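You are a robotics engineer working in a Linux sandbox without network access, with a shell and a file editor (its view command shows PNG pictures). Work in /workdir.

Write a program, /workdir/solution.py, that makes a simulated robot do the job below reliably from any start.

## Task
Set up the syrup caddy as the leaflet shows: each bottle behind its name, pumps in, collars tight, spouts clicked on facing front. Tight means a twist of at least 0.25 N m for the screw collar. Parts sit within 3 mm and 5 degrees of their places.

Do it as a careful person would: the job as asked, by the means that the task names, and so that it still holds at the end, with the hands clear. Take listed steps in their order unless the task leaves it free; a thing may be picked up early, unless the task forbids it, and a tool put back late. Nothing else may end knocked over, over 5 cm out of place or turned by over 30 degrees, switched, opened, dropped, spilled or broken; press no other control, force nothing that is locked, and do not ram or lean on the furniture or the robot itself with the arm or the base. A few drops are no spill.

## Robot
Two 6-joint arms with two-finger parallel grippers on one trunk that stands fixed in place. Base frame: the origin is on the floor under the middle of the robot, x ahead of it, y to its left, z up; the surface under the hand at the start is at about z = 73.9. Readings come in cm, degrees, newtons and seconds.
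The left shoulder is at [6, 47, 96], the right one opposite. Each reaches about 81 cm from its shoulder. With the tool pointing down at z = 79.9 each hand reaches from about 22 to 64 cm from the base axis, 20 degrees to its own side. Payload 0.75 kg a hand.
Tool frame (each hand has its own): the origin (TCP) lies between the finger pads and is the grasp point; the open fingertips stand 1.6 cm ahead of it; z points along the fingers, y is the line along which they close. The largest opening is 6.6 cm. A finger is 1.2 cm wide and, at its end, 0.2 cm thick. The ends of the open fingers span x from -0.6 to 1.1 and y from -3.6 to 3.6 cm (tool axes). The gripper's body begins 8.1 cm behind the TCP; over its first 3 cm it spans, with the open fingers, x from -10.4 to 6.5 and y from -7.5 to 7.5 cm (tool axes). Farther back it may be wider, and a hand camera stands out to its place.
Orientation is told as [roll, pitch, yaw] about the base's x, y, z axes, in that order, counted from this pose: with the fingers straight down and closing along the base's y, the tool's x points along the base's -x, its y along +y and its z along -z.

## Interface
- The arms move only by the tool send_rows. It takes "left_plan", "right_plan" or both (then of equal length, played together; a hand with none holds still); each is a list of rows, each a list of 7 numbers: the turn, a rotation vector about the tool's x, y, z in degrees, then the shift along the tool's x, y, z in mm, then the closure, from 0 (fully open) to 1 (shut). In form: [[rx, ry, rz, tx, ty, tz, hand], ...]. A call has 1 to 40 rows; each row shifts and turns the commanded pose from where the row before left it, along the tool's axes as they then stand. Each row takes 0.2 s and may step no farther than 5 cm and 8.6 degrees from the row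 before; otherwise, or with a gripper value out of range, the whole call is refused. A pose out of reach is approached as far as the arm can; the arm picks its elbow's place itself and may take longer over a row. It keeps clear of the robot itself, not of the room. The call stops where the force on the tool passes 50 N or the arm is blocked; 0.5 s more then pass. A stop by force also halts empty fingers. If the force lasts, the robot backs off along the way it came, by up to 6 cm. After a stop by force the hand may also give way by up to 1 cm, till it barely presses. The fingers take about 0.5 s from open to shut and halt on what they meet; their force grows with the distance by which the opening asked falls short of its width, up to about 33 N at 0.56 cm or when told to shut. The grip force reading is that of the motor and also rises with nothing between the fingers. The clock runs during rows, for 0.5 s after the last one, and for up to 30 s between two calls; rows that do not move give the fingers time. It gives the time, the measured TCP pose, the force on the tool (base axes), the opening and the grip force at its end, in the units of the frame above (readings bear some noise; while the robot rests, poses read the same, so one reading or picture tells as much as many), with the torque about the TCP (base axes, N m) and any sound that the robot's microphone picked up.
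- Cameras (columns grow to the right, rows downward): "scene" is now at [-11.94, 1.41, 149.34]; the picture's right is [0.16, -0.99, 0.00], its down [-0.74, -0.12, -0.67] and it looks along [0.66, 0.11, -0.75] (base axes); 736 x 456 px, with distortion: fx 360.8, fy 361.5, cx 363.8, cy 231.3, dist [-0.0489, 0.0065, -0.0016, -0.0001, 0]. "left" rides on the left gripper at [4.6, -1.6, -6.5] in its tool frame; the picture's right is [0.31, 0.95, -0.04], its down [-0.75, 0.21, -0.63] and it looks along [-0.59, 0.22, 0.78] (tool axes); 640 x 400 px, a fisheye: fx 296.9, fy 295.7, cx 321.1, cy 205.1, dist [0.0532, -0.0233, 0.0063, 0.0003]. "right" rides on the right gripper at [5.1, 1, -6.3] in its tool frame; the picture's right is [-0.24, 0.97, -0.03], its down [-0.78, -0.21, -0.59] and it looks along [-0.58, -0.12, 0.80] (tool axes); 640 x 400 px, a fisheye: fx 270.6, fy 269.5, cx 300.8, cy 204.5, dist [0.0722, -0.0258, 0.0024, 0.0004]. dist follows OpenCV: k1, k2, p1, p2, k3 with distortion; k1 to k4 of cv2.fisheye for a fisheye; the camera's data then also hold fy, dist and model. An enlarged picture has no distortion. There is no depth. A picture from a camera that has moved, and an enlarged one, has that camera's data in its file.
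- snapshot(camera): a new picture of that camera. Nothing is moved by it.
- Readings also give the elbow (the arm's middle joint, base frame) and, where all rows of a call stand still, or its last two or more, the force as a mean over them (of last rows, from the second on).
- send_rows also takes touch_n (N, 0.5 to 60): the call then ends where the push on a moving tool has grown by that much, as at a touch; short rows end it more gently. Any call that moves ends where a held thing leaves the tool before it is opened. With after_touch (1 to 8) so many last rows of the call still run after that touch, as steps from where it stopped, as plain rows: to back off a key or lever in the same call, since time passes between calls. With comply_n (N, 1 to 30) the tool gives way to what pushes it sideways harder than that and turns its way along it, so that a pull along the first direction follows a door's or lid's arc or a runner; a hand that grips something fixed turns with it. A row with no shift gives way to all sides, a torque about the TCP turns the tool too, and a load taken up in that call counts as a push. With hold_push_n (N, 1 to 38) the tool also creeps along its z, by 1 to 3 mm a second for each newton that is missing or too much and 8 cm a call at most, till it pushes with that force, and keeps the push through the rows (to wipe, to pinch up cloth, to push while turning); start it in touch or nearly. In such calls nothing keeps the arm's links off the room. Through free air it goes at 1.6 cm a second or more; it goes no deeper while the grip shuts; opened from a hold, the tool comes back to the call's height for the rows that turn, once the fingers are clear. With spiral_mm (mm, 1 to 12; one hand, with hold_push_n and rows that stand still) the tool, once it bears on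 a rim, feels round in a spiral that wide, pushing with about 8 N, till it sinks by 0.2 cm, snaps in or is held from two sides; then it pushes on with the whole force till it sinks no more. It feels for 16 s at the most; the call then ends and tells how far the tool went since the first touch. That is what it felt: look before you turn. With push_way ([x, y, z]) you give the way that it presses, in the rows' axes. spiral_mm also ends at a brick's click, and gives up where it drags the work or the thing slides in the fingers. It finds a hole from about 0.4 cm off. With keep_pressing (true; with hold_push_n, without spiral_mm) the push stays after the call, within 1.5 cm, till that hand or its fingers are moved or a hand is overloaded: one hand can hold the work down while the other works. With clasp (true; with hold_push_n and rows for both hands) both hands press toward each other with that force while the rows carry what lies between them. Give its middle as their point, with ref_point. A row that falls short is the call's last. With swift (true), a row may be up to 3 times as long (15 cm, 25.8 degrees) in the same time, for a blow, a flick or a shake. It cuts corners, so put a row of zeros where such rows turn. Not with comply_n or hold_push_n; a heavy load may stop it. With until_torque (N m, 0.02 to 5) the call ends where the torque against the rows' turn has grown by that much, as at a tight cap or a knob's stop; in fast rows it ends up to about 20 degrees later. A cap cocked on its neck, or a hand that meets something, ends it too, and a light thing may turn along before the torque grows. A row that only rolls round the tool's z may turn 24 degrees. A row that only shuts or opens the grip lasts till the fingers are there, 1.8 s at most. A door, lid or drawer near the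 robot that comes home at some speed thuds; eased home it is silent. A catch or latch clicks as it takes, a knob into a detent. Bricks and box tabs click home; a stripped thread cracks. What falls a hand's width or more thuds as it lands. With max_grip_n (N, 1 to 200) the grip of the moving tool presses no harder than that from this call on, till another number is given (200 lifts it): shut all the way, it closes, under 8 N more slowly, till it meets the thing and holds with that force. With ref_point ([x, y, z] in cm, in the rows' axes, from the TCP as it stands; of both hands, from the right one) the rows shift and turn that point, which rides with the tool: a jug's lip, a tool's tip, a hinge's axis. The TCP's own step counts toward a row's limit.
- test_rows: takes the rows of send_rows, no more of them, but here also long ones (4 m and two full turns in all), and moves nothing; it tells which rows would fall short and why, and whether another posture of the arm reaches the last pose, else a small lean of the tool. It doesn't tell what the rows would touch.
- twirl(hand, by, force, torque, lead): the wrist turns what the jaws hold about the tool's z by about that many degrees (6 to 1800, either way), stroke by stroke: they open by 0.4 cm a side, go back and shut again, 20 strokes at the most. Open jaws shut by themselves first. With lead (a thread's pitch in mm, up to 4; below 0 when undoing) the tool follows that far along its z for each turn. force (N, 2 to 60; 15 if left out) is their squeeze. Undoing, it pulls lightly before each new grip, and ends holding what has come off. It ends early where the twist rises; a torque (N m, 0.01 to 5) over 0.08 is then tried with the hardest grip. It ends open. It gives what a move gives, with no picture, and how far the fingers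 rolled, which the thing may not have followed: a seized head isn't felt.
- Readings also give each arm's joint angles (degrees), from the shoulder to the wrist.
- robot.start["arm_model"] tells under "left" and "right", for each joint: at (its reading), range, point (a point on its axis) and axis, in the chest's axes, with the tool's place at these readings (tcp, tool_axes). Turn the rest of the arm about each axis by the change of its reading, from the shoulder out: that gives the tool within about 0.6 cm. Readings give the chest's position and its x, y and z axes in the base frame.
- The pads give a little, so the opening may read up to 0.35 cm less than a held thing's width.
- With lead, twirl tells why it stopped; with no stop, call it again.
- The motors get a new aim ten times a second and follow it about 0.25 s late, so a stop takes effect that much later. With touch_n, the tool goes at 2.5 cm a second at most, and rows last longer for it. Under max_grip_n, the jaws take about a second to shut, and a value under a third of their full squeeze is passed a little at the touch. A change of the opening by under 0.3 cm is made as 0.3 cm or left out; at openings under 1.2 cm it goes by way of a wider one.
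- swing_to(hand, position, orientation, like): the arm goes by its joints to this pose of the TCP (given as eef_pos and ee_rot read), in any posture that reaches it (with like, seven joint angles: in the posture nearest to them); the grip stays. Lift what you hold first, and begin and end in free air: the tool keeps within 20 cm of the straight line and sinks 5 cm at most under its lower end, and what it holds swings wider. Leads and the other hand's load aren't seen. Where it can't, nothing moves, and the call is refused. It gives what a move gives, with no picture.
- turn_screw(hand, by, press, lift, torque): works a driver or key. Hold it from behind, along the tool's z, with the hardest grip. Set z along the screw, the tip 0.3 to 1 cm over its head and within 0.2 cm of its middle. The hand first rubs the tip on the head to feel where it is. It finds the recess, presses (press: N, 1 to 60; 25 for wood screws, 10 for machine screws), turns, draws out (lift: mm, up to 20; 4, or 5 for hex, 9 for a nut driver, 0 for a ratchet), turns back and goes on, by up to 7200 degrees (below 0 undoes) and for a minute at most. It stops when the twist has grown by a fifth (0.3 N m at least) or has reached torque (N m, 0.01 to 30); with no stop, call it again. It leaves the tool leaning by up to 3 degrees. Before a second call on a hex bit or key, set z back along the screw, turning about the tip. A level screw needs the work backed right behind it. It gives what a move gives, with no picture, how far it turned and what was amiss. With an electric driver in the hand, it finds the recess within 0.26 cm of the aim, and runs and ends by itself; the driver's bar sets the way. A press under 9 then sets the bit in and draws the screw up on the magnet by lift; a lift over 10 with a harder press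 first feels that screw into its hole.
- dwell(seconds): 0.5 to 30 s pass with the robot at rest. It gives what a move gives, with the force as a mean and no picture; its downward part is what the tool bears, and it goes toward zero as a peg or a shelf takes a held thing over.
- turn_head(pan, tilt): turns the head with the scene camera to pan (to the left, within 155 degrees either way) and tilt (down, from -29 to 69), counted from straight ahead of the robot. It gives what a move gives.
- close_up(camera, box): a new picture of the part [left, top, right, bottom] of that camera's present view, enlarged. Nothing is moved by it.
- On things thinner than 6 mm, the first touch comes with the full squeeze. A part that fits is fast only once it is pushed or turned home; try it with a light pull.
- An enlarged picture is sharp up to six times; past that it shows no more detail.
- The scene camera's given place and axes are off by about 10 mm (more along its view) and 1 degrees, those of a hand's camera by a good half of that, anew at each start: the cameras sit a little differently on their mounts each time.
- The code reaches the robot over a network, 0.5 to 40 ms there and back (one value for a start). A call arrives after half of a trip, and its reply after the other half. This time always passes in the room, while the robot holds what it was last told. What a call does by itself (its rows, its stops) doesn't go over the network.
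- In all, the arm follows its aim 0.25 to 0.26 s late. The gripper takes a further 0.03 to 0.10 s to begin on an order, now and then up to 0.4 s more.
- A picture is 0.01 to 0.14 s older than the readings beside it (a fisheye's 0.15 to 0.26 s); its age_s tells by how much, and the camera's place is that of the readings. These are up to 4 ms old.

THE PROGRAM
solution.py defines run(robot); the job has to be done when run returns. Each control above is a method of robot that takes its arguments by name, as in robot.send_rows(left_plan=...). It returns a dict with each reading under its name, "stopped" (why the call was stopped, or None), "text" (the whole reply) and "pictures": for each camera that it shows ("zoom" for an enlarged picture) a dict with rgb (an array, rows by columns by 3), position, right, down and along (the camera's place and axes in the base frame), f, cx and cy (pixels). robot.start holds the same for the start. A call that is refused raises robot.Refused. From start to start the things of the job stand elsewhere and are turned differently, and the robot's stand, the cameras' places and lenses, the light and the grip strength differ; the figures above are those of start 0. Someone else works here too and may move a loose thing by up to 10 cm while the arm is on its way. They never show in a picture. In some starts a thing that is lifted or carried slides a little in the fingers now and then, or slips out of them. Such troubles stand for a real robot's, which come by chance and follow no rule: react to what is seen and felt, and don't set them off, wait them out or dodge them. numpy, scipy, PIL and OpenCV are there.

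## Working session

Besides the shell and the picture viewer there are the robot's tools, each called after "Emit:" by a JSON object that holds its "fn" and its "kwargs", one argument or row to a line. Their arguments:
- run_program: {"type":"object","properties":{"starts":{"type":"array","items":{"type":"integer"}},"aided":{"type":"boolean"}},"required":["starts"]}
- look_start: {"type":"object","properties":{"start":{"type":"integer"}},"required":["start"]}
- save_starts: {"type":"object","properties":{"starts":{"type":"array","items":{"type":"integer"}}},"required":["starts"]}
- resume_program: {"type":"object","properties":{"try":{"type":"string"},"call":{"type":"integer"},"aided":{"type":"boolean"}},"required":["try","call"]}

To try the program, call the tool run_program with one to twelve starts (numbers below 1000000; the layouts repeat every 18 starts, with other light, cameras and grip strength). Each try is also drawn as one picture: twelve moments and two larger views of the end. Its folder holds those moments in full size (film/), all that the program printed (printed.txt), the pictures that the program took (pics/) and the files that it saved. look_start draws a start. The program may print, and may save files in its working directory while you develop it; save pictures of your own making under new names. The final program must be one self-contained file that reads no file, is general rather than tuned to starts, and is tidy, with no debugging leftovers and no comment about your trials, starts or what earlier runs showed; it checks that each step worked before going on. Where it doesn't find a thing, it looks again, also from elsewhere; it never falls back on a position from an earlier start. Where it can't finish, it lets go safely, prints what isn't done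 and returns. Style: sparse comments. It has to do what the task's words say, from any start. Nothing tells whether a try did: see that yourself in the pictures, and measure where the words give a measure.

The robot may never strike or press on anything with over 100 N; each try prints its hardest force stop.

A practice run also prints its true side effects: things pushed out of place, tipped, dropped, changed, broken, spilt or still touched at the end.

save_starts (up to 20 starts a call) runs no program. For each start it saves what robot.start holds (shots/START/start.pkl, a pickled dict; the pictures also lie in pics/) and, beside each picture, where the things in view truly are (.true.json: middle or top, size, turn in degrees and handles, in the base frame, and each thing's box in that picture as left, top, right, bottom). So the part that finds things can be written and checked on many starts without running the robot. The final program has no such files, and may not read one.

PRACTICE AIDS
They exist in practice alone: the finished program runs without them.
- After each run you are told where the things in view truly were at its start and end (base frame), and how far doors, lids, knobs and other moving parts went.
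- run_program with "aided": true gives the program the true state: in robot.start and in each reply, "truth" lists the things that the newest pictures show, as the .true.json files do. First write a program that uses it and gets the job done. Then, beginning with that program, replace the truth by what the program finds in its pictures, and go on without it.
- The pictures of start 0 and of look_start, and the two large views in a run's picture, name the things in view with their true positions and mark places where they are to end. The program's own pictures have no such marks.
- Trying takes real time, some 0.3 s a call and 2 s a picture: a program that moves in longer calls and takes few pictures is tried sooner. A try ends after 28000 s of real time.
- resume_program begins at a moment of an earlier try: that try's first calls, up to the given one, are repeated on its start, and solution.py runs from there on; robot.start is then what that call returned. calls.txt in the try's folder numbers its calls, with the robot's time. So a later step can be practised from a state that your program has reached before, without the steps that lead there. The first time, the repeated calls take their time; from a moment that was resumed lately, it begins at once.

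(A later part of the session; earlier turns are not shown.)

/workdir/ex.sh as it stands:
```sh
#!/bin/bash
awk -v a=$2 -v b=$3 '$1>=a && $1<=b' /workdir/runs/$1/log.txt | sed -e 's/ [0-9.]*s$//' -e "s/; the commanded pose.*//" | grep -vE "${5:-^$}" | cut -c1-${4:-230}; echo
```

```bash
cd /workdir && cat src/80_job.py | sed -n 1,330p
```

```text
WORK_PLACE = np.array([31.0, -8.0])
ORDER = [BOTTLE, PUMP, COLLAR, SPOUT]
TWIST = 0.42
RUN_UP = 1.8
BOTTLE_PLAY = 5


class Job:
    def __init__(self, robot):
        self.robot = robot
        self.left, self.right = self.arms = Arm(robot, "left"), Arm(robot, "right")
        self.eyes = Eyes(robot, self.arms)
        self.world = World(self.eyes)
        self.planner = Planner(self.world)
        self.stacks = [[], [], []]
        self.tight, self.clicked, self.facing = set(), set(), set()
        self.syrups = self.held = None

    # Moving about

    def rise(self, arm):
        high = self.planner.hover(arm, arm.T)
        if high[2, 3] > arm.T[2, 3] + 0.5:
            arm.move(high)

    def go_over(self, arm, T):
        self.rise(arm)
        arm.travel(self.planner.hover(arm, T))

    def come_to(self, arm, T):
        self.go_over(arm, T)
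        arm.move(T)

    def park(self, arm):
        if not arm.parked:
            self.rise(arm)
            arm.closure = 0.0
            arm.travel(pose([27, 53 * arm.side, 105], tool(0)))
            arm.parked = True

    def let_go(self, arm, gap):
        arm.load, self.held = 0.0, None
        arm.follow([arm.q])
        arm.jaws(gap)
        arm.move(back(arm.T, 4.5), speed=2)

    def persist(self, action, *args, tries=8):
        """Tries a step again, with the hands cleared, till it has worked."""
        for left in reversed(range(tries)):
            try:
                return action(*args)
            except (Trouble, self.robot.Refused) as trouble:
                print(f"{action.__name__}: {trouble}")
                self.clear_hands()
                if not left:
                    raise Trouble(trouble)

    def clear_hands(self):
        """Puts back what is held and takes both hands away."""
        for arm in self.arms:
            if self.held and self.held.arm is arm:
                self.put_back()
            for _ in range(3):
                try:
                    if arm.closure == 1:
                        self.let_go(arm, min(arm.gap + 1.6, 6.6))
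                    self.park(arm)
                except Trouble:
                    arm.swing(arm.q - np.array([0, 8, 0, 0, 0, 0]) * DEG)

    def put_back(self):
        arm, part = self.held.arm, self.held.part
        part.T = arm.T @ self.held.grip
        try:
            if arm.gap > 0.6:
                arm.move(up(arm.T, part.shape.rise), speed=1.5)
                self.set_down(self.held.origin)
        except Trouble:
            if self.held and arm.gap > 0.6:
                row = [0, 0, 0, *map(float, -10 * arm.T[2, :3]), 1]
                arm.read(self.robot.send_rows(**{arm.hand + "_plan": [row] * 30}, touch_n=10))
                arm.swing(arm.q)
        if part in self.world.things:
            self.world.forget(part)

    # The caddy

    def find(self, shape, near):
        found = self.world.hunt(shape, 1, near)
        if not found:
            raise Trouble(f"the {shape.name} is not to be seen")
        return found[0]

    def open_eyes(self):
        for arm in self.arms:
            self.park(arm)
        self.eyes.face(-3, 50)
        for arm in self.arms:
            views = [(self.eyes.lenses[arm], self.robot.start[arm.hand + "_finger_gap"])]
            arm.jaws(4.6)
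            views.append((self.eyes.hand(arm).view, arm.gap))
            arm.closure = 0.0
            self.eyes.find_fingers(arm, views)

    def new_stance(self):
        """Finds the caddy in the scene and adds that sighting to the calibration."""
        eyes, world = self.eyes, self.world
        for _ in range(2):
            world.caddy = caddy = world.caddy or self.find(CADDY, 0)
            shot = eyes.scene(caddy.at + 2 * UP, 19)
            fit = eyes.measure([caddy], [shot], [3, 3, 3, 0.03, 0.03, 0.1], {0: 5, 1: 9, 5: 0.2}, blur=4)
            if fit.score > 0.6 and fit.seen > 0.9:
                eyes.stances.append(fit.T)
                eyes.note(shot, fit)
                caddy.T = eyes.calibrate()
                return
            world.things.remove(caddy)
            world.caddy = None
        raise Trouble("the caddy is not to be seen")

    def sight_caddy(self, arm, views):
        """Calibrates an arm by looking at the caddy from several postures."""
        eyes, caddy, before = self.eyes, self.world.caddy, list(self.eyes.sightings)
        for yaw, tilt, along in views:
            R = tool(arm.heading(caddy.at) - arm.side * yaw, tilt)
            T = pose(apply(caddy.T, [0, along * arm.side, 3]) - R @ [2.2, 0, 14], R)
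            T = next((H for H in (back(T, d) for d in (0, 3, 6)) if self.planner.room(H, 6.6, []) > 1.5), back(T, 9))
            if arm.ease(T) > 3:
                if arm.parked:
                    arm.travel(self.planner.hover(arm, T))
                arm.travel(T)
                shot = eyes.hand(arm)
                fit = eyes.measure([caddy], [shot], [2, 2, 1, 0.05, 0.05, 0.07], {0: 4, 1: 4, 2: 1.8, 5: 0.12})
                if fit.score > 0.5:
                    eyes.note(shot, fit, arm)
                    caddy.T = eyes.calibrate()
        self.park(arm)
        if len(eyes.sightings) < len(before) + len(views) // 2 or self.caddy_shift()[1] > 0.5:
            eyes.sightings = before
            self.new_stance()
            raise Trouble(f"the {arm.hand} camera did not see the caddy stand still")

    def caddy_shift(self):
        """The move that takes the caddy and its load to where they are seen, and how far it takes a corner."""
        caddy, things = self.world.caddy, self.world.things
        shot = self.eyes.scene(caddy.at + 6 * UP, 24)
        for far, yaws, sure in ((1.5, [0], 0.5), (11, range(-60, 61, 12), 0.35)):
            fit = self.eyes.measure([caddy] + [s[0] for s in self.stacks if s], [shot], [3, 3, 0, 0, 0, 0.2], {0: far, 1: far, 5: 0.1},
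                                    things, guesses=[caddy.T @ pose(R=about_z(yaw)) for yaw in yaws], blur=4)
            if fit.score > sure:
                corners = apply(caddy.T, CADDY.points)
                return fit.move, np.linalg.norm(apply(fit.move, corners) - corners, axis=1).max()
        return np.eye(4), np.inf

    def follow_caddy(self):
        move, length = self.caddy_shift()
        if length > 0.3:
            for thing in [self.world.caddy] + sum(self.stacks, []):
                thing.T = move @ thing.T

    def caddy_in_reach(self):
        T = self.world.caddy.T
        far = norm((self.seat(BOTTLE, 2)[:3, 3] - self.right.chain.shoulder)[:2])
        return far < 55.5 and abs(yaw_of(T)) < 20 and T[0, 3] > 25 and T[1, 3] > -16

    def fetch_caddy(self):
        """Draws the caddy, by the walls between two pockets, to where the hands can work from straight above."""
        eyes, arm = self.eyes, self.right

        def hold(tilt):
            rim = np.array([-2.5, -POCKET_PITCH / 2, POCKET_RIM]) * eyes.size
            return pose(rim, tool(0, tilt)) @ pose([-1.5, 0, 1.4])

        self.new_stance()
        self.take_stock(STAND, PUMP, BOTTLE)
        if self.caddy_in_reach():
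            return
        self.sight_caddy(arm, [(10, 30, 3), (-25, 35, 0), (-40, 40, 0)])
        caddy, way = self.world.caddy, self.planner.drag()
        tilt = next((t for t in range(12, 45, 4) if arm.ease(caddy.T @ hold(t), up(caddy.T @ hold(t), 6)) > 8), 45)
        arm.closure = 0.25
        self.come_to(arm, up(caddy.T @ hold(tilt), 6))
        fit = eyes.measure([caddy], [eyes.hand(arm)], [1, 1, 0.3, 0.01, 0.01, 0.05], {0: 1.5, 1: 1.5})
        if fit.score < 0.45:
            raise Trouble("the caddy is not where it was seen")
        if any(norm(miss) > 0.7 for miss in arm.glide(up(fit.T @ hold(tilt), z) for z in (3, 1.5, 0))):
            raise Trouble("something is in the way of the fingers at the caddy")
        arm.jaws(0)
        if not 1.8 < arm.gap / eyes.size < 3.4:
            raise Trouble("the fingers missed the caddy")
        tilts = np.interp(np.linspace(0, 1, len(way)), [0.5, 0.87], [tilt, 0])
        for t, miss in zip(tilts, arm.glide([T @ hold(t) for T, t in zip(way, tilts)], most=5)):
            now = arm.T @ inv(hold(t))
            caddy.T = pose([*now[:2, 3], eyes.table], about_z(yaw_of(now)))
            if norm(miss) > 2.5:
                break
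        self.let_go(arm, 5.0)
        self.park(arm)
        self.new_stance()
        if not self.caddy_in_reach():
            raise Trouble("the caddy has not come within reach")

    def calibrate_arms(self):
        self.persist(self.sight_caddy, self.left, [(10, 30, 3), (50, 30, 0), (-40, 35, 2), (0, 38, -5), (85, 20, 6), (30, 5, 8)])
        self.persist(self.sight_caddy, self.right, [(-10, 30, 0), (-55, 0, -3), (-90, 25, 2), (-130, 0, 2), (40, 25, 0), (20, 0, 0)])
        self.world.things, self.world.stand = [self.world.caddy], None

    # Loose parts

    def loose(self, shape):
        return [t for t in self.world.things if t.shape is shape and not any(t in stack for stack in self.stacks)]

    def missing(self, shape):
        return (1 if shape is STAND else 3) - sum(t.shape is shape for t in self.world.things)

    def take_stock(self, *shapes):
        """Looks whether the loose things of these shapes are still there, and looks for those that are not."""
        world = self.world
        world.refresh([t for shape in shapes for t in self.loose(shape)])
        for shape in shapes:
            if shape is STAND and self.missing(STAND):
                world.stand = None
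                world.stand = self.find(STAND, -30)
            elif self.missing(shape):
                world.hunt(shape, self.missing(shape), 20 if shape is BOTTLE else -20)

    def search_by_hand(self, shape):
        """Looks with the hands' cameras at the places that are hidden from the head."""
        eyes, caddy = self.eyes, self.world.caddy
        places = [(self.right, apply(caddy.T, [x, y, 0])) for x, y in ((11, -7), (11, 7), (22, -22), (-9, -20), (-9, 0))]
        for arm, place in places + [(self.left, apply(caddy.T, [x, 27, 0])) for x in (22, -5)]:
            poses = [self.planner.hover(arm, pose(place - R @ [-9, 0, 20], R))
                     for R in (tool(arm.heading(place) + yaw, tilt) for tilt in (-20, 0, 15) for yaw in (0, 40))]
            T = next((T for T in poses if arm.ease(T) > 5), None)
            if T is not None and not self.loose(shape):
                self.park(self.left if arm is self.right else self.right)
                arm.travel(T)
                self.world.scan(shape, 1, [shape.upright] + shape.fallen, eyes.hand(arm, place, 16),
                                functools.partial(eyes.hand, arm, half=12))
        self.clear_hands()

    def read_names(self):
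        """Pairs each name plate with the bottle of its colour: green, red and dark brown."""
        def ranked(colours):
            green = max(range(3), key=lambda i: colours[i][1] / (colours[i][0] + 10))
            return [green] + sorted(set(range(3)) - {green}, key=lambda i: colours[i][0] - colours[i][1])

        self.take_stock(STAND, *ORDER)
        if self.missing(BOTTLE):
            raise Trouble("not all bottles are to be seen")
        syrups = [self.world.syrup_colour(bottle) for bottle in self.loose(BOTTLE)]
        self.syrups = {k: syrups[i] for k, i in zip(ranked(self.world.name_colours()), ranked(syrups))}

    def pocket_for(self, part):
        """The pocket that waits for this part."""
        waiting = [k for k in (2, 1, 0) if len(self.stacks[k]) == ORDER.index(part.shape)]
        if part.shape is not BOTTLE:
            return waiting[0]
        colour = self.world.syrup_colour(part)
        return min(waiting, key=lambda k: np.std(np.log((colour + 15) / (self.syrups[k] + 15))))

    def seat(self, shape, k):
        """Where a part belongs, with its x toward the caddy's front."""
        caddy, size = self.world.caddy, self.eyes.size
        T = caddy.T @ pose(np.array([0, (k - 1) * POCKET_PITCH, POCKET_FLOOR + shape.seat]) * size, about_z(180))
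        under = self.stacks[k][:ORDER.index(shape)]
        if under:
            T[:2, 3] = self.world.core(under[-1])[:2]
        return T

    # Taking and placing

    def see_near(self, arm, part):
        eyes, world, shape = self.eyes, self.world, part.shape
        shot = eyes.hand(arm, world.core(part), 4 + 0.4 * np.abs(shape.points).max())
        lean, high = (0.01, 0.2) if lean_of(part.T) < 8 else (0.04, 0.45)
        spread, reach = [0.5, 0.5, high, lean, lean, 0.05], {0: 1, 1: 1, 2: 3 * high}
        fit = eyes.locate(part, shot, spread, reach, world.things, blur=4)
        if fit.score > shape.sure - 0.08:
            part.T = fit.T
            return
        along_sight = [shifted(part.T, d * unit(eyes.whole.T[:3, 3] - part.at)) for d in (-6, -4, -2, 2, 4, 6)]
        fit = eyes.locate(part, shot, spread, reach, world.things, guesses=along_sight, blur=4)
        if fit.score > 0.55 and fit.seen > 0.5 and world.is_free(fit.T, shape, [part]):
            part.T = fit.T
        else:
            world.forget(part)
        raise Trouble(f"the {shape.name} is not where it was seen")

    def take(self, arm, part, hold):
        eyes, shape = self.eyes, part.shape
        near = part.T @ hold @ pose([-1, 0, -5])
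        self.planner.failed.append(part.T @ hold)
        arm.closure = 0.0 if self.planner.room(near, 6.6, [part]) > 1 else 1 - shape.opening / 6.6
        self.come_to(arm, near)
        self.see_near(arm, part)
        goal = part.T @ hold
        arm.closure = 1 - shape.opening / 6.6
        arm.move(back(goal, 3), speed=1.5)
        for miss in arm.glide([back(goal, 2), back(goal, 1), goal]):
            if norm(miss) > 0.7:
                arm.move(back(goal, 4))
                raise Trouble(f"something is in the way of the fingers at the {shape.name}")
        arm.settle(goal, 0.14, tries=3)
        arm.jaws(0)
        if abs(arm.gap - shape.width * eyes.size) > 0.3:
            raise Trouble(f"the fingers missed the {shape.name}")
        self.held, arm.load = Held(arm, part), shape.weight
        arm.move(up(arm.T, self.planner.lift(part)), speed=1.2)
        self.see_held()
        self.planner.failed.pop()

    def see_held(self, below=0.0):
        """Measures how the part lies in the fingers; the picture also shows what is that far below it."""
        arm, part, eyes = self.held.arm, self.held.part, self.eyes
        part.T = arm.T @ self.held.grip
        height = np.ptp(part.shape.points @ part.T[2, :3])
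        shot = eyes.hand(arm, self.world.core(part) - UP * (1 + below / 2), 4 + 0.37 * height + 0.4 * below)
        pivot = arm.T @ pose(part.shape.pad)
        spread = np.array([0.3, 0.1, 0.3, 0.03, 0.08, 0.05])
        fit = eyes.locate(part, shot, spread, {0: 0.5, 2: 0.6, 4: 0.1}, self.world.things, pivot)
        if fit.score < 0.55:
            swung = [pivot @ pose(R=turn([0, a * DEG, 0])) @ inv(pivot) @ part.T for a in range(-96, 97, 12)]
            wide = eyes.locate(part, shot, 2 * spread, {0: 1, 2: 1, 4: 0.1}, self.world.things, pivot, guesses=swung, blur=4)
            fit = wide if wide.worth > fit.worth + 0.05 else fit
        if fit.score < 0.25 or arm.gap < 0.6:
            raise Trouble(f"the {part.shape.name} is not in the fingers as it should be")
        part.T, self.held.grip = fit.T, inv(arm.T) @ fit.T
        return shot
```

```bash
cd /workdir && ./ex.sh 035_start233 174 560 170 'snapshot|close_up|syrup_colour' | head -120
```

```text
174 SET_DOWN
174 route 19 [[31, -5, 96], [35, 4, 96], [39, 13, 96], [45, 19, 96], [51, 19, 94]]
176 see see_held bottle 1 [176] sc 0.65 seen 0.85 x [0. 0. -0.] [-0. -0. 0.2] [51.54 19.29 78.04] yaw 0.4 lean 0.1 | true [51.2 20. 78.2] yaw 91 tilt 0
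183 glide [[-5 -6 -15] [10 8 -4] [-4 2 0] [-1 -5 9] [0 -7 -1] [1 -5 21]]
183 lower True [0.04 -0.09 0.11] [-1.1 0.4 -2.5]
185 jaws 4.5 4.48
189 ADD_PART bottle 1 t 295.1
190 see caddy_shift caddy 1 [190] sc 0.35 seen 1.00 x [1.42 1.4 0. ] [0. 0. -2.2] [31.8 -6.2 73.68] yaw -2.2 lean 0.0 | true [31.7 -11.6 73.7] yaw -2 tilt 0
190 see caddy_shift caddy 1 [190] sc 0.80 seen 1.00 x [1.19 -4.4 0. ] [0. 0. -2.3] [31.58 -12. 73.68] yaw -2.2 lean 0.0 | true [31.7 -11.6 73.7] yaw -2 tilt 0
191 see seated bottle 1 [191] sc 0.07 seen 0.86 x [0.07 0.1 0. ] [0. -0. -2.] [31.36 -19.45 74.61] yaw 175.8 lean 0.0 | true [52.6 13.7 74.6] yaw 6 tilt 0
192 see seated bottle 1 [192] sc 0.08 seen 0.88 x [0.04 -0. 0.06] [-0. -0. 0.7] [31.62 -12. 74.67] yaw 178.5 lean 0.0 | true [52.6 13.7 74.6] yaw 6 tilt 0
193 see seated bottle 1 [193] sc 0.13 seen 0.89 x [0.03 0.03 0.04] [-0. -0. -3.] [31.91 -4.41 74.65] yaw 174.8 lean 0.0 | true [52.6 13.7 74.6] yaw 6 tilt 0
194 refresh 2 lost []
196 confirm bottle True [51.44 19.16 74.43] yaw 0.7 lean 0.3 | true [51.3 19.8 74.6] yaw 91 tilt 0 196
196 scan bottle 1 of 1 rests 1 pic 195
204 choose 0.78 left slant 45.0 pick 44.84 place 45.0 burden 8.51 10.55 [31.58 -12. 74.61] yaw -92.2 lean 0.0
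204 TAKE
208 see see_near bottle 1 [208] sc 0.67 seen 0.85 x [0.15 -0.17 -0.1 ] [-0.3 0.2 -0.1] [51.55 18.94 74.33] yaw 0.5 lean 0.4 | true [51.3 19.8 74.6] yaw 91 tilt 0
212 glide [[20 -17 26] [-2 17 -3] [-9 -3 -12]]
212 settle [-0.09 -0.03 -0.12]
213 jaws 0 2.39
215 see see_held bottle 1 [215] sc 0.57 seen 0.78 x [-0.03 -0.02 -0.02] [0.3 -0. 0.1] [51.65 18.96 77.23] yaw -0.2 lean 0.3 | true [51.3 19.8 77.4] yaw 91 tilt 0
215 PUT_ON 1
215 route 20 [[51, 19, 90], [44, 19, 92], [40, 12, 92], [36, 3, 92], [33, -7, 92]]
217 see see_held bottle 1 [217] sc 0.53 seen 0.80 x [-0. -0.02 0.06] [0. 0.2 -0. ] [31.44 -11.91 80.21] yaw -92.0 lean 0.6 | true [31.7 -11.5 80.4] yaw -1 tilt 0
217 see see_held bottle 1 [217] sc 0.53 seen 0.80 x [-0. -0.02 0.06] [0. 0.2 -0. ] [31.44 -11.91 80.2 ] yaw -92.0 lean 0.6 | true [31.7 -11.5 80.4] yaw -1 tilt 0
217 see put_on caddy 1 [217] sc 0.00 seen 0.00 x [0. 0. 0.] [0. 0. 0.] [31.58 -12. 73.68] yaw -2.2 lean 0.0 | true [31.7 -11.6 73.7] yaw -2 tilt 0
218 settle [0.07 -0.03 -0.15]
224 glide [[14 -10 -31] [-8 -2 -3] [-5 7 -1] [-7 4 6] [-23 -10 19] [-9 -38 67]]
224 lower False [-0.1 -0.52 2.26] [-3.2 3. 3.6]
226 see see_held bottle 1 [226] sc 0.24 seen 0.81 x [0.52 0.03 0.16] [1.3 -4.5 1.3] [31.6 -12.59 79.96] yaw -93.8 lean 4.5 | true [31.7 -14.9 81.7] yaw -2 tilt 46
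226 see see_held bottle 1 [226] sc 0.56 seen 0.82 x [-0.04 -0.02 0.07] [1.2 1.7 4.1] [31.39 -19.45 83.47] yaw -93.3 lean 45.9 | true [31.7 -14.9 81.7] yaw -2 tilt 46
226 see put_on caddy 1 [226] sc 0.47 seen 0.37 x [-0.31 -0.53 0.02] [0. 0. -1.7] [31.27 -12.52 73.7 ] yaw -3.9 lean 0.0 | true [30.7 -27.3 73.7] yaw -3 tilt 0
226 PRINT add_part: the left arm cannot reach [31. -13. 92.]
227 SET_DOWN
227 route 21 [[32, -9, 96], [36, 0, 96], [39, 10, 96], [42, 19, 96], [51, 19, 96], [51, 19, 88]]
229 see see_held bottle 1 [229] sc 0.61 seen 0.82 x [0. 0. -0.] [-0.3 0. -0.1] [59.01 19.05 79.75] yaw -1.1 lean 45.2 | true [54.5 19.9 78.1] yaw 90 tilt 45
236 glide [[7 -10 -4] [-6 10 -21] [2 3 13] [-17 6 -3] [-2 -9 -6] [10 -6 12]]
236 lower True [0.14 -0.08 0.06] [0.4 0.2 -3.1]
238 jaws 4.5 4.49
242 ADD_PART bottle 1 t 381.4
243 see caddy_shift caddy 1 [243] sc 0.28 seen 1.00 x [-0.12 -0.61 0. ] [0. 0. -1.4] [31.46 -12.6 73.68] yaw -3.6 lean 0.0 | true [30.7 -27.3 73.7] yaw -3 tilt 0
243 see caddy_shift caddy 1 [243] sc 0.52 seen 1.00 x [-0.6 -8.16 0. ] [0. 0. 10.5] [30.98 -20.16 73.68] yaw -3.7 lean 0.0 | true [30.7 -27.3 73.7] yaw -3 tilt 0
244 see seated bottle 1 [244] sc 0.06 seen 0.89 x [-0.04 -0.13 0.1 ] [-0. -0. -0.3] [30.46 -27.84 74.71] yaw 176.0 lean 0.0 | true [52.6 13.7 74.6] yaw 6 tilt 0
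245 see seated bottle 1 [245] sc 0.07 seen 0.86 x [0.02 -0.01 0.05] [-0. -0. -0.4] [31.01 -20.17 74.65] yaw 175.9 lean 0.0 | true [52.6 13.7 74.6] yaw 6 tilt 0
246 see seated bottle 1 [246] sc 0.03 seen 0.88 x [0.02 0.05 0. ] [0. -0. -2.3] [31.48 -12.56 74.61] yaw 174.1 lean 0.0 | true [52.6 13.7 74.6] yaw 6 tilt 0
247 refresh 2 lost []
248 scan bottle 0 of 1 rests 1 pic 248
249 confirm bottle True [59.3 19.78 76.66] yaw -174.5 lean 90.2 | true [53.1 19.8 74.6] yaw 96 tilt 90 249
249 scan bottle 1 of 1 rests 1 pic 248
253 choose -inf
256 choose 0.7 left slant 35.0 pick 33.74 place 35.0 burden 9.44 10.46 [43. -4. 73.68] yaw 0.0 lean 0.0
256 TAKE
260 see see_near bottle 1 [260] sc 0.68 seen 0.96 x [-0.09 -0.16 0.04] [-1. -0.1 -1.9] [52.69 12.94 74.3 ] yaw 5.9 lean 0.6 | true [52.6 13.7 74.6] yaw 6 tilt 0
264 glide [[2 -11 8] [13 13 4] [-12 -14 0]]
265 settle [0.08 -0.11 0.08]
266 jaws 0 2.39
268 see see_held bottle 1 [268] sc 0.53 seen 0.88 x [-0.02 -0.01 -0.02] [0. -0.1 -0.1] [52.99 12.75 77.3 ] yaw 6.2 lean 0.3 | true [52.9 13.5 77.5] yaw 7 tilt 0
268 see see_held bottle 1 [268] sc 0.53 seen 0.88 x [-0.02 -0.01 -0.02] [0. -0.1 -0.1] [52.99 12.75 77.3 ] yaw 6.2 lean 0.3 | true [52.9 13.5 77.5] yaw 7 tilt 0
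268 SET_DOWN
268 route 8 [[52, 11, 89], [47, 2, 89]]
270 see see_held bottle 1 [270] sc 0.53 seen 0.88 x [0. -0. -0.] [-0.3 0. -0. ] [43.14 -4.02 77.53] yaw 0.3 lean 0.2 | true [43.2 -3.5 77.7] yaw 0 tilt 0
270 see see_held bottle 1 [270] sc 0.53 seen 0.88 x [0. -0.01 -0. ] [-0.3 -0. -0. ] [43.14 -4.02 77.53] yaw 0.2 lean 0.2 | true [43.2 -3.5 77.7] yaw 0 tilt 0
277 glide [[-7 -4 -13] [-1 8 0] [-1 5 -23] [7 3 16] [9 0 -11] [2 3 6]]
277 lower True [0.03 0.03 -0.04] [0.2 -0.2 -2. ]
279 jaws 4.5 4.49
284 see caddy_shift caddy 1 [284] sc 0.52 seen 1.00 x [0.01 -0.01 0. ] [0. 0. -0.] [30.99 -20.16 73.68] yaw -3.7 lean 0.0 | true [30.7 -27.3 73.7] yaw -3 tilt 0
285 see seated bottle 1 [285] sc 0.06 seen 0.89 x [-0.02 -0.11 0.11] [-0. -0. 0.7] [30.48 -27.81 74.72] yaw 177.1 lean 0.0 | true [43.2 -3.5 73.8] yaw 0 tilt 0
286 see seated bottle 1 [286] sc 0.07 seen 0.86 x [0.03 0.01 0.05] [0. -0. -0.2] [31.02 -20.14 74.66] yaw 176.1 lean 0.0 | true [43.2 -3.5 73.8] yaw 0 tilt 0
287 see seated bottle 1 [287] sc 0.02 seen 0.88 x [0.02 0.05 0. ] [0. -0. -1.9] [31.48 -12.56 74.61] yaw 174.4 lean 0.0 | true [43.2 -3.5 73.8] yaw 0 tilt 0
288 refresh 2 lost []
290 confirm bottle True [42.97 -4.13 73.73] yaw 89.0 lean 0.3 | true [43.2 -3.5 73.8] yaw 0 tilt 0 290
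290 scan bottle 1 of 1 rests 1 pic 289
300 choose 0.68 right slant 25.0 pick 24.73 place 25.0 burden 9.74 4.43 [30.5 -27.71 74.61] yaw 86.3 lean 0.0
300 TAKE
304 see see_near bottle 1 [304] sc 0.63 seen 0.97 x [0.08 0.04 -0.21] [-0.1 0. 0.6] [43.04 -4.1 73.52] yaw 89.6 lean 0.3 | true [43.2 -3.5 73.8] yaw 0 tilt 0
308 glide [[4 21 23] [1 -14 -4] [-8 9 10]]
308 settle [-0.08 0.09 0.1 ]
309 jaws 0 2.32
311 see see_held bottle 1 [311] sc 0.54 seen 0.89 x [-0. 0.07 0. ] [0.3 0.3 -0.6] [43. -3.97 76.29] yaw 89.8 lean 0.4 | true [43.1 -3.4 76.6] yaw 0 tilt 1
311 see see_held bottle 1 [311] sc 0.54 seen 0.89 x [-0. 0.07 0. ] [0.3 0.2 -0.6] [43. -3.97 76.29] yaw 89.8 lean 0.4 | true [43.1 -3.4 76.6] yaw 0 tilt 1
311 PUT_ON 0
311 route 15 [[43, -6, 88], [41, -15, 90], [40, -24, 92], [35, -28, 92]]
313 see see_held bottle 1 [313] sc 0.58 seen 0.89 x [0.01 0. -0.01] [-0.1 -0.1 -0.1] [30.53 -27.73 80.59] yaw 86.4 lean 0.2 | true [30.9 -27.4 80.6] yaw -3 tilt 0
313 see put_on caddy 1 [313] sc 0.24 seen 0.47 x [0.03 0.12 0.02] [0. 0. -0.1] [31.01 -20.04 73.7 ] yaw -3.8 lean 0.0 | true [30.7 -27.3 73.7] yaw -3 tilt 0
313 PRINT add_part: the seat of the bottle is not where it was seen
314 SET_DOWN
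314 route 15 [[32, -26, 97], [36, -17, 97], [41, -8, 97], [43, -4, 93]]
316 see see_held bottle 1 [316] sc 0.55 seen 0.89 x [-0. -0. 0.01] [-0. 0. 0.] [42.92 -4.02 77.19] yaw 89.5 lean 0.3 | true [43.1 -3.5 77.5] yaw 0 tilt 0
323 glide [[-10 9 -12] [0 -1 4] [3 2 0] [-7 -4 -7] [4 5 2] [2 7 4]]
323 lower True [0.04 0.12 -0.06] [-0.2 0.5 -2.4]
325 jaws 4.5 4.5
329 ADD_PART bottle 1 t 518.6
330 see caddy_shift caddy 1 [330] sc 0.52 seen 1.00 x [0.01 -0. 0. ] [0. 0. -0.] [30.99 -20.16 73.68] yaw -3.7 lean 0.0 | true [30.7 -27.3 73.7] yaw -3 tilt 0
331 see seated bottle 1 [331] sc 0.06 seen 0.89 x [0.03 0.07 -0.03] [0. -0. -2.6] [30.53 -27.63 74.58] yaw 173.7 lean 0.0 | true [43.2 -3.4 73.8] yaw 0 tilt 0
332 see seated bottle 1 [332] sc 0.08 seen 0.86 x [0.02 -0.03 0.04] [-0. -0. -1.6] [31. -20.19 74.65] yaw 174.7 lean 0.0 | true [43.2 -3.4 73.8] yaw 0 tilt 0
333 see seated bottle 1 [333] sc 0.03 seen 0.88 x [0.01 0.04 0. ] [0. -0. -2.2] [31.48 -12.56 74.61] yaw 174.2 lean 0.0 | true [43.2 -3.4 73.8] yaw 0 tilt 0
334 refresh 2 lost []
336 confirm bottle True [42.98 -3.98 73.76] yaw -0.9 lean 0.2 | true [43.2 -3.4 73.8] yaw 0 tilt 0 336
336 scan bottle 1 of 1 rests 1 pic 335
346 choose 0.68 right slant 25.0 pick 24.77 place 25.0 burden 9.75 4.43 [30.5 -27.71 74.61] yaw -3.7 lean 0.0
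346 TAKE
350 see see_near bottle 1 [350] sc 0.63 seen 0.98 x [0.19 0.06 -0.2 ] [-0. -0.1 0.6] [43.19 -3.92 73.56] yaw -0.3 lean 0.3 | true [43.2 -3.4 73.8] yaw 0 tilt 0
354 glide [[9 8 12] [2 -3 2] [-8 3 -4]]
354 settle [-0.08 0.03 -0.04]
355 jaws 0 2.3
357 see see_held bottle 1 [357] sc 0.54 seen 0.89 x [0.05 0.08 0.03] [-0.1 0.4 -0.2] [43.14 -3.98 76.29] yaw -0.3 lean 0.5 | true [43.3 -3.4 76.6] yaw 0 tilt 0
357 see see_held bottle 1 [357] sc 0.54 seen 0.89 x [0.05 0.08 0.03] [-0.1 0.4 -0.2] [43.14 -3.98 76.29] yaw -0.3 lean 0.5 | true [43.3 -3.4 76.6] yaw 0 tilt 0
357 PUT_ON 0
357 route 15 [[43, -6, 88], [41, -15, 90], [40, -24, 91], [35, -28, 92]]
359 see see_held bottle 1 [359] sc 0.58 seen 0.88 x [0.01 0.01 -0.02] [-0.1 -0.2 -0.1] [30.46 -27.67 80.4 ] yaw -3.9 lean 0.3 | true [30.8 -27.3 80.4] yaw -4 tilt 0
359 see put_on caddy 1 [359] sc 0.22 seen 0.47 x [0.02 0.09 0.03] [0. 0. -0.1] [31. -20.07 73.7 ] yaw -3.8 lean 0.0 | true [30.7 -27.3 73.7] yaw -3 tilt 0
359 PRINT add_part: the seat of the bottle is not where it was seen
360 SET_DOWN
360 route 14 [[32, -25, 96], [36, -17, 96], [41, -8, 96], [43, -4, 91]]
362 see see_held bottle 1 [362] sc 0.55 seen 0.89 x [-0.01 -0. 0.02] [0.1 0.1 0.1] [43.07 -3.8 77.05] yaw -0.3 lean 0.3 | true [43.2 -3.2 77.4] yaw 0 tilt 0
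362 see see_held bottle 1 [362] sc 0.55 seen 0.89 x [-0.01 -0. 0.02] [0.1 0.1 0.1] [43.07 -3.8 77.05] yaw -0.3 lean 0.3 | true [43.2 -3.2 77.4] yaw 0 tilt 0
369 glide [[-6 8 -27] [9 15 9] [-11 -14 -13] [-1 4 12] [-5 -6 -11] [-3 4 -1]]
369 lower True [-0. 0.08 -0.11] [-1.6 0. -2.8]
371 jaws 4.5 4.5
```

```bash
cd /workdir && cat src/80_job.py | sed -n 330,635p
```

```text
    def carry(self, end, rise):
        arm, part = self.held.arm, self.held.part
        part.T = arm.T @ self.held.grip
        arm.move(*self.planner.route(arm, part, up(self.held.tool_for(end), rise)), speed=2.2 if arm.load else 3.2)

    def lower(self, end, rise, past=0.2):
        """Lowers the held part, which is free down to rise; tells whether it came all the way."""
        arm, goal = self.held.arm, self.held.tool_for(end)
        heights = np.r_[rise + RUN_UP * np.array([0.67, 0.33]), np.linspace(rise, -past, min(int(rise / 0.9), 5) + 2)]
        for height, miss in zip(heights, arm.glide(up(goal, height) for height in heights)):
            if height < rise and miss[2] + min(height, 0) > 0.5:
                return False
        return True

    def set_down(self, end):
        arm, part = self.held.arm, self.held.part
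        rise = self.planner.lift(Thing(part.shape, end)) - 1 if lean_of(end) < 20 else 2.0
        self.carry(self.held.as_swung(end), rise + RUN_UP)
        self.see_held()
        end = self.held.as_swung(end)
        arm.move(up(self.held.tool_for(end), rise + RUN_UP), speed=1.5)
        self.lower(end, rise, 0.1)
        part.T = arm.T @ self.held.grip
        self.let_go(arm, part.shape.opening)
        self.world.forget(part)

    def put_on(self, k, seat):
        """Lines the held part up with what is seen of its seat and lowers it there."""
        arm, part, eyes = self.held.arm, self.held.part, self.eyes
        shape, stack = part.shape, self.stacks[k]
        rise, lowest = shape.rise * eyes.size, UP * shape.points[:, 2].min() * eyes.size
        under = stack[-2:][::-1] or [self.world.caddy]
        self.carry(seat, rise + RUN_UP)
        for aside in (0, 0, 0.15, -0.15):
            shot = self.see_held(4.0)
            fit = eyes.measure(under, [shot], [0.25, 0.25, 0.05, 0, 0, 0.02], {0: 0.7, 1: 0.7}, self.world.things)
            if fit.seen < 0.12:
                fit.move = np.eye(4)
            elif fit.score < 0.27:
                raise Trouble(f"the seat of the {shape.name} is not where it was seen")
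            end = shifted(fit.move @ seat, aside * unit(arm.T[:3, 0] * [1, 1, 0]))
            above = up(self.held.tool_for(end), rise + RUN_UP)
            arm.move(above, speed=1)
            arm.settle(above, 0.15, apply(self.held.grip, lowest), tries=2)
            arm.heard = ""
            if self.lower(end, rise) and (shape is not SPOUT or self.click(k)):
                break
            arm.move(above, speed=1)
        else:
            raise Trouble(f"the {shape.name} does not go on")
        for thing in stack:
            thing.T = fit.move @ thing.T
        part.T = end
        self.world.forget(part)
        self.let_go(arm, shape.opening + 0.5)
        self.seated(part, k, eyes.hand(arm, self.world.core(part), 6))

    def seated(self, part, k, shot):
        """Adds the part to the pocket's stack if the picture shows it on its seat."""
        seat = self.seat(part.shape, k)
        guesses = [seat @ pose(R=R) for R in (SPOUT.upright if part.shape is SPOUT else [np.eye(3)])]
        fit = self.eyes.measure([Thing(part.shape, seat)], [shot], [0.15, 0.15, 0.3, 0.005, 0.005, 0.1],
                                {0: 0.3, 1: 0.3, 2: 1.5, 5: 0.1}, self.world.things, guesses=guesses, blur=4)
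        shown = fit.score > 0.38 and fit.seen > 0.25 and norm(fit.T[:3, 3] - seat[:3, 3]) < 0.7
        if shown or k in self.clicked:
            part.T = fit.T if shown and part.shape is not PUMP else seat
            self.world.things.append(part)
            if part.shape is not BOTTLE or shot.fingers or self.pocket_for(part) == k:
                self.stacks[k].append(part)

    def placed(self, shape):
        return sum(len(stack) > ORDER.index(shape) for stack in self.stacks)

    def add_part(self, shape, count):
        """Brings the number of parts of this shape in the caddy up to count."""
        arms = self.arms if shape is BOTTLE else self.arms[::-1]
        for _ in range(5):
            self.survey(shape)
            if self.placed(shape) < count:
                self.handle(arms, sorted(self.loose(shape), key=self.turn_in_line))
            if self.placed(shape) >= count:
                return
        raise Trouble(f"no {shape.name} has come onto its seat")

    def turn_in_line(self, part):
        """Near and upright parts go first; the leftmost pocket's bottle would stand in the way of the others."""
        return part.at[0] + 10 * (lean_of(part.T) > 30) + 15 * (part.shape is BOTTLE and self.pocket_for(part) == 2)

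    def survey(self, shape):
        """With the hands out of the way, finds the caddy and the parts that are still to go on."""
        self.clear_hands()
        self.follow_caddy()
        for k, stack in enumerate(self.stacks):
            if self.missing(shape) and len(stack) == ORDER.index(shape):
                seat = self.seat(shape, k)
                self.seated(Thing(shape, seat), k, self.eyes.scene(apply(seat, shape.core), 16))
        self.take_stock(*([BOTTLE] if shape is BOTTLE else [STAND] + ORDER[ORDER.index(shape):]))
        if self.missing(BOTTLE):
            self.world.seek(BOTTLE)
        for search in (self.search_by_hand, self.world.seek):
            if self.missing(shape) and not self.loose(shape):
                search(shape)
        if self.missing(shape) and not self.loose(shape):
            raise Trouble(f"no {shape.name} is to be seen")

    def handle(self, arms, parts):
        """Puts one of the parts on, or lays it better if it cannot go there as it lies."""
        for part in parts:
            k = self.pocket_for(part)
            able = [self.right] if part.shape is SPOUT else arms
            _, arm, hold, end = self.planner.choose(able, part, self.ends(part.shape, k), self.stacks[k])
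            if arm:
                self.take(arm, part, hold)
                return self.put_on(k, end)
            _, arm, hold, end = self.planner.regrip(arms, part, self.right)
            if arm:
                self.take(arm, part, hold)
                return self.set_down(end)
        return self.rake_out(parts[0])

    def rake_out(self, part):
        arm, T, shift = self.planner.rake(self.arms[::-1], part)
        arm.closure = 0.0
        self.come_to(arm, back(T, 7))
        before = part.at.copy()
        self.see_near(arm, part)
        T = shifted(T, part.at - before)
        arm.jaws(0)
        arm.move(back(T, 2), speed=1.5)
        self.world.forget(part)
        way = [back(T, 1), T] + [shifted(T, t * shift - 0.35 * UP) for t in np.linspace(0, 1, 8) ** 1.5]
        if any(norm(miss) > 1 for miss in arm.glide(way, most=0.3)):
            arm.move(back(arm.T, 6))
            raise Trouble(f"something is in the way of the fingers at the {part.shape.name}")
        arm.move(back(arm.T, 4), speed=1.5)

    def ends(self, shape, k):
        seats = [self.seat(shape, k) @ pose(R=about_z(yaw)) for yaw in shape.turns]
        return lambda hold: [(seat.copy(), abs(slant_of(hold) - shape.slant) / 100) for seat in seats
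                             if slant_of(hold) < shape.most_slant + 1 and hold[0, 0] >= shape.facing]

    # Fastening

    def grip_from_above(self, part, T):
        arm = self.right
        if norm(arm.T[:3, 3] - T[:3, 3]) > 8 or norm(turn_of(arm.T[:3, :3] @ T[:3, :3].T)) > 50 * DEG:
            self.go_over(arm, T)
        arm.closure = 1 - (part.shape.opening + 0.4) / 6.6
        arm.move(up(T, 3.5), speed=1.5)
        if any(norm(miss) > 0.7 for miss in arm.glide([up(T, 2.3), up(T, 1.1), T])):
            raise Trouble(f"something is in the way of the fingers at the {part.shape.name}")
        arm.settle(T, 0.09, tries=3)

    def thread_left(self, k):
        """How far the collar stands above the end of its thread."""
        return self.stacks[k][2].at[2] - self.seat(COLLAR, k)[2, 3] + THREAD_TRAVEL * self.eyes.size

    def see_collar(self, collar):
        fit = self.eyes.measure([collar], [self.eyes.hand(self.right, collar.at, 6)], [0.15, 0.15, 0.5, 0.02, 0.02, 0],
                                {0: 0.4, 1: 0.4, 2: 1.2}, self.world.things, blur=4)
        if fit.score < 0.35:
            raise Trouble("the collar is not to be seen on its bottle")
        collar.T = fit.T

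    def wring(self, k):
        """Turns a collar in slow strokes, bearing down so that the caddy stays put; tells whether it took the full twist."""
        arm, collar, firm = self.right, self.stacks[k][2], False
        T = pose(collar.at + UP * (1.7 - min(self.thread_left(k), 0.5) / 2), tool(arm.heading(collar.at) + 60))
        self.grip_from_above(collar, T)
        for stroke in range(4):
            if stroke:
                arm.move(T)
                arm.settle(T, 0.09, tries=3)
            arm.jaws(0)
            if abs(arm.gap - COLLAR.width * self.eyes.size) > 0.35:
                raise Trouble("the fingers missed the collar")
            q = arm.q.copy()
            arm.press(q, 22 if self.thread_left(k) - 0.13 * stroke < 0.5 else 10, collar.at)
            if not all(arm.roll(30, until_torque=0.15) and arm.twist < 0.2 for _ in range(4)):
                firm = self.draw_up(q, collar)
            arm.swing(np.r_[q[:5], arm.q[5]])
            arm.jaws(5.0)
            if firm:
                break
        self.let_go(arm, 5.5)
        self.see_collar(collar)
        return firm

    def draw_up(self, q, collar):
        """Turns on in small steps, bearing down ever harder, till the collar holds the twist."""
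        arm = self.right
        for i, newtons in enumerate(np.linspace(22, 34, 12)):
            arm.press(np.r_[q[:5], arm.aim[5]], newtons, collar.at)
            arm.roll(2 if i else 4, rest=4)
            if arm.twist > TWIST - 0.007 * i:
                return True
        return False

    def ease_back(self, collar):
        arm = self.right
        T = pose(collar.at + UP * 1.7, tool(arm.heading(collar.at) - 75))
        self.grip_from_above(collar, T)
        arm.jaws(0)
        arm.move(up(T @ pose(R=about_z(-150)), 0.15), speed=1.5)
        self.let_go(arm, 5.5)
        self.see_collar(collar)

    def tighten(self, k):
        """Screws a collar down; one that binds before the end of its thread is eased back."""
        bottle, pump, collar = self.stacks[k]
        if self.right.parked:
            self.follow_caddy()
        for _ in range(5):
            if self.wring(k):
                if self.thread_left(k) < 0.5:
                    bottle.T[:2, 3] = pump.T[:2, 3] = collar.at[:2]
                    self.tight.add(k)
                    return
                self.ease_back(collar)
        raise Trouble("the collar is not yet tight")

    def click(self, k):
        arm = self.right
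        q, point = arm.q.copy(), apply(arm.T, SPOUT.pad)
        for newtons in (12, 19, 26, 32, 38, 44):
            if "snap" not in arm.heard and arm.force[2] < 41:
                arm.press(q, newtons, point)
        if "snap" in arm.heard:
            self.clicked.add(k)
        return k in self.clicked

    def face_front(self, k):
        """Looks at a spout; one that is still loose is turned to the front and pressed home."""
        arm, spout, eyes = self.right, self.stacks[k][3], self.eyes
        if arm.parked:
            self.follow_caddy()
        for allowed in (3, 5, 5):
            arm.closure = 0.0
            self.go_over(arm, pose(spout.at + UP * 6.5, tool(yaw_of(self.world.caddy.T) + 30)))
            guesses = [pose(spout.at, about_z(yaw_of(spout.T) + yaw)) for yaw in range(0, 360, 15)]
            fit = eyes.locate(spout, eyes.hand(arm, self.world.core(spout), 6), [0.2, 0.2, 0.15, 0, 0, 0.1],
                              {0: 0.5, 1: 0.5, 5: 0.15}, self.world.things, guesses=guesses, blur=4)
            if fit.score < 0.35:
                raise Trouble("the spout is not to be seen on its pump")
            spout.T = fit.T
            askew = wrap(yaw_of(self.seat(SPOUT, k)) - yaw_of(spout.T))
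            if k in self.clicked:
                if abs(askew) < allowed:
                    return self.facing.add(k)
                askew = np.clip(askew, -BOTTLE_PLAY, BOTTLE_PLAY)
            grips = [spout.T @ pose(SPOUT.core * eyes.size - R @ SPOUT.pad, R) for R in map(tool, (180, 205, 155, 0))]
            turns = [pose(spout.at, about_z(a)) @ pose(-spout.at) for a in np.linspace(0, askew, 8)]
            grip = max(grips, key=lambda T: min(arm.ease(*[move @ T for move in turns]), 15))
            self.grip_from_above(spout, grip)
            arm.heard = ""
            arm.jaws(0)
            arm.move(*[move @ grip for move in turns], speed=1)
            if k not in self.clicked:
                self.click(k)
            spout.T = turns[-1] @ spout.T
            self.let_go(arm, 5)
        raise Trouble("the spout does not click on facing front")

    # The whole job

    def work(self):
        self.persist(self.open_eyes, tries=2)
        self.persist(self.fetch_caddy, tries=4)
        self.calibrate_arms()
        self.persist(self.read_names, tries=3)
        self.assemble()

    def assemble(self):
        for shape, count in itertools.product(ORDER, (1, 2, 3)):
            self.fit_on(shape, count)
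        for k in range(3):
            self.persist(self.face_front, k, tries=2)

    def fit_on(self, shape, count):
        if self.placed(shape) < count:
            self.persist(self.add_part, shape, count)
        for k, stack in enumerate(self.stacks):
            if len(stack) == 3 and k not in self.tight:
                self.persist(self.tighten, k, tries=3)

    def undone(self):
        counts = {"bottles not in the caddy": self.placed(BOTTLE), "pumps not in": self.placed(PUMP),
                  "collars not tight": len(self.tight), "spouts not clicked on facing front": len(self.facing)}
        return [f"{3 - count} {what}" for what, count in counts.items() if count < 3]


class Held:
    def __init__(self, arm, part):
        self.arm, self.part, self.origin = arm, part, part.T.copy()
        self.grip = self.first_grip = inv(arm.T) @ part.T

    def tool_for(self, T):
        return T @ inv(self.grip)

    def as_swung(self, end):
        """A part that has swung far in the fingers is set down as it hangs, so that the hand keeps its room."""
        T, points = end @ inv(self.first_grip) @ self.grip, self.part.shape.points
        if T[:3, 2] @ end[:3, 2] > np.cos(15 * DEG):
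            return end
        return up(T, apply(end, points)[:, 2].min() - apply(T, points)[:, 2].min())
```

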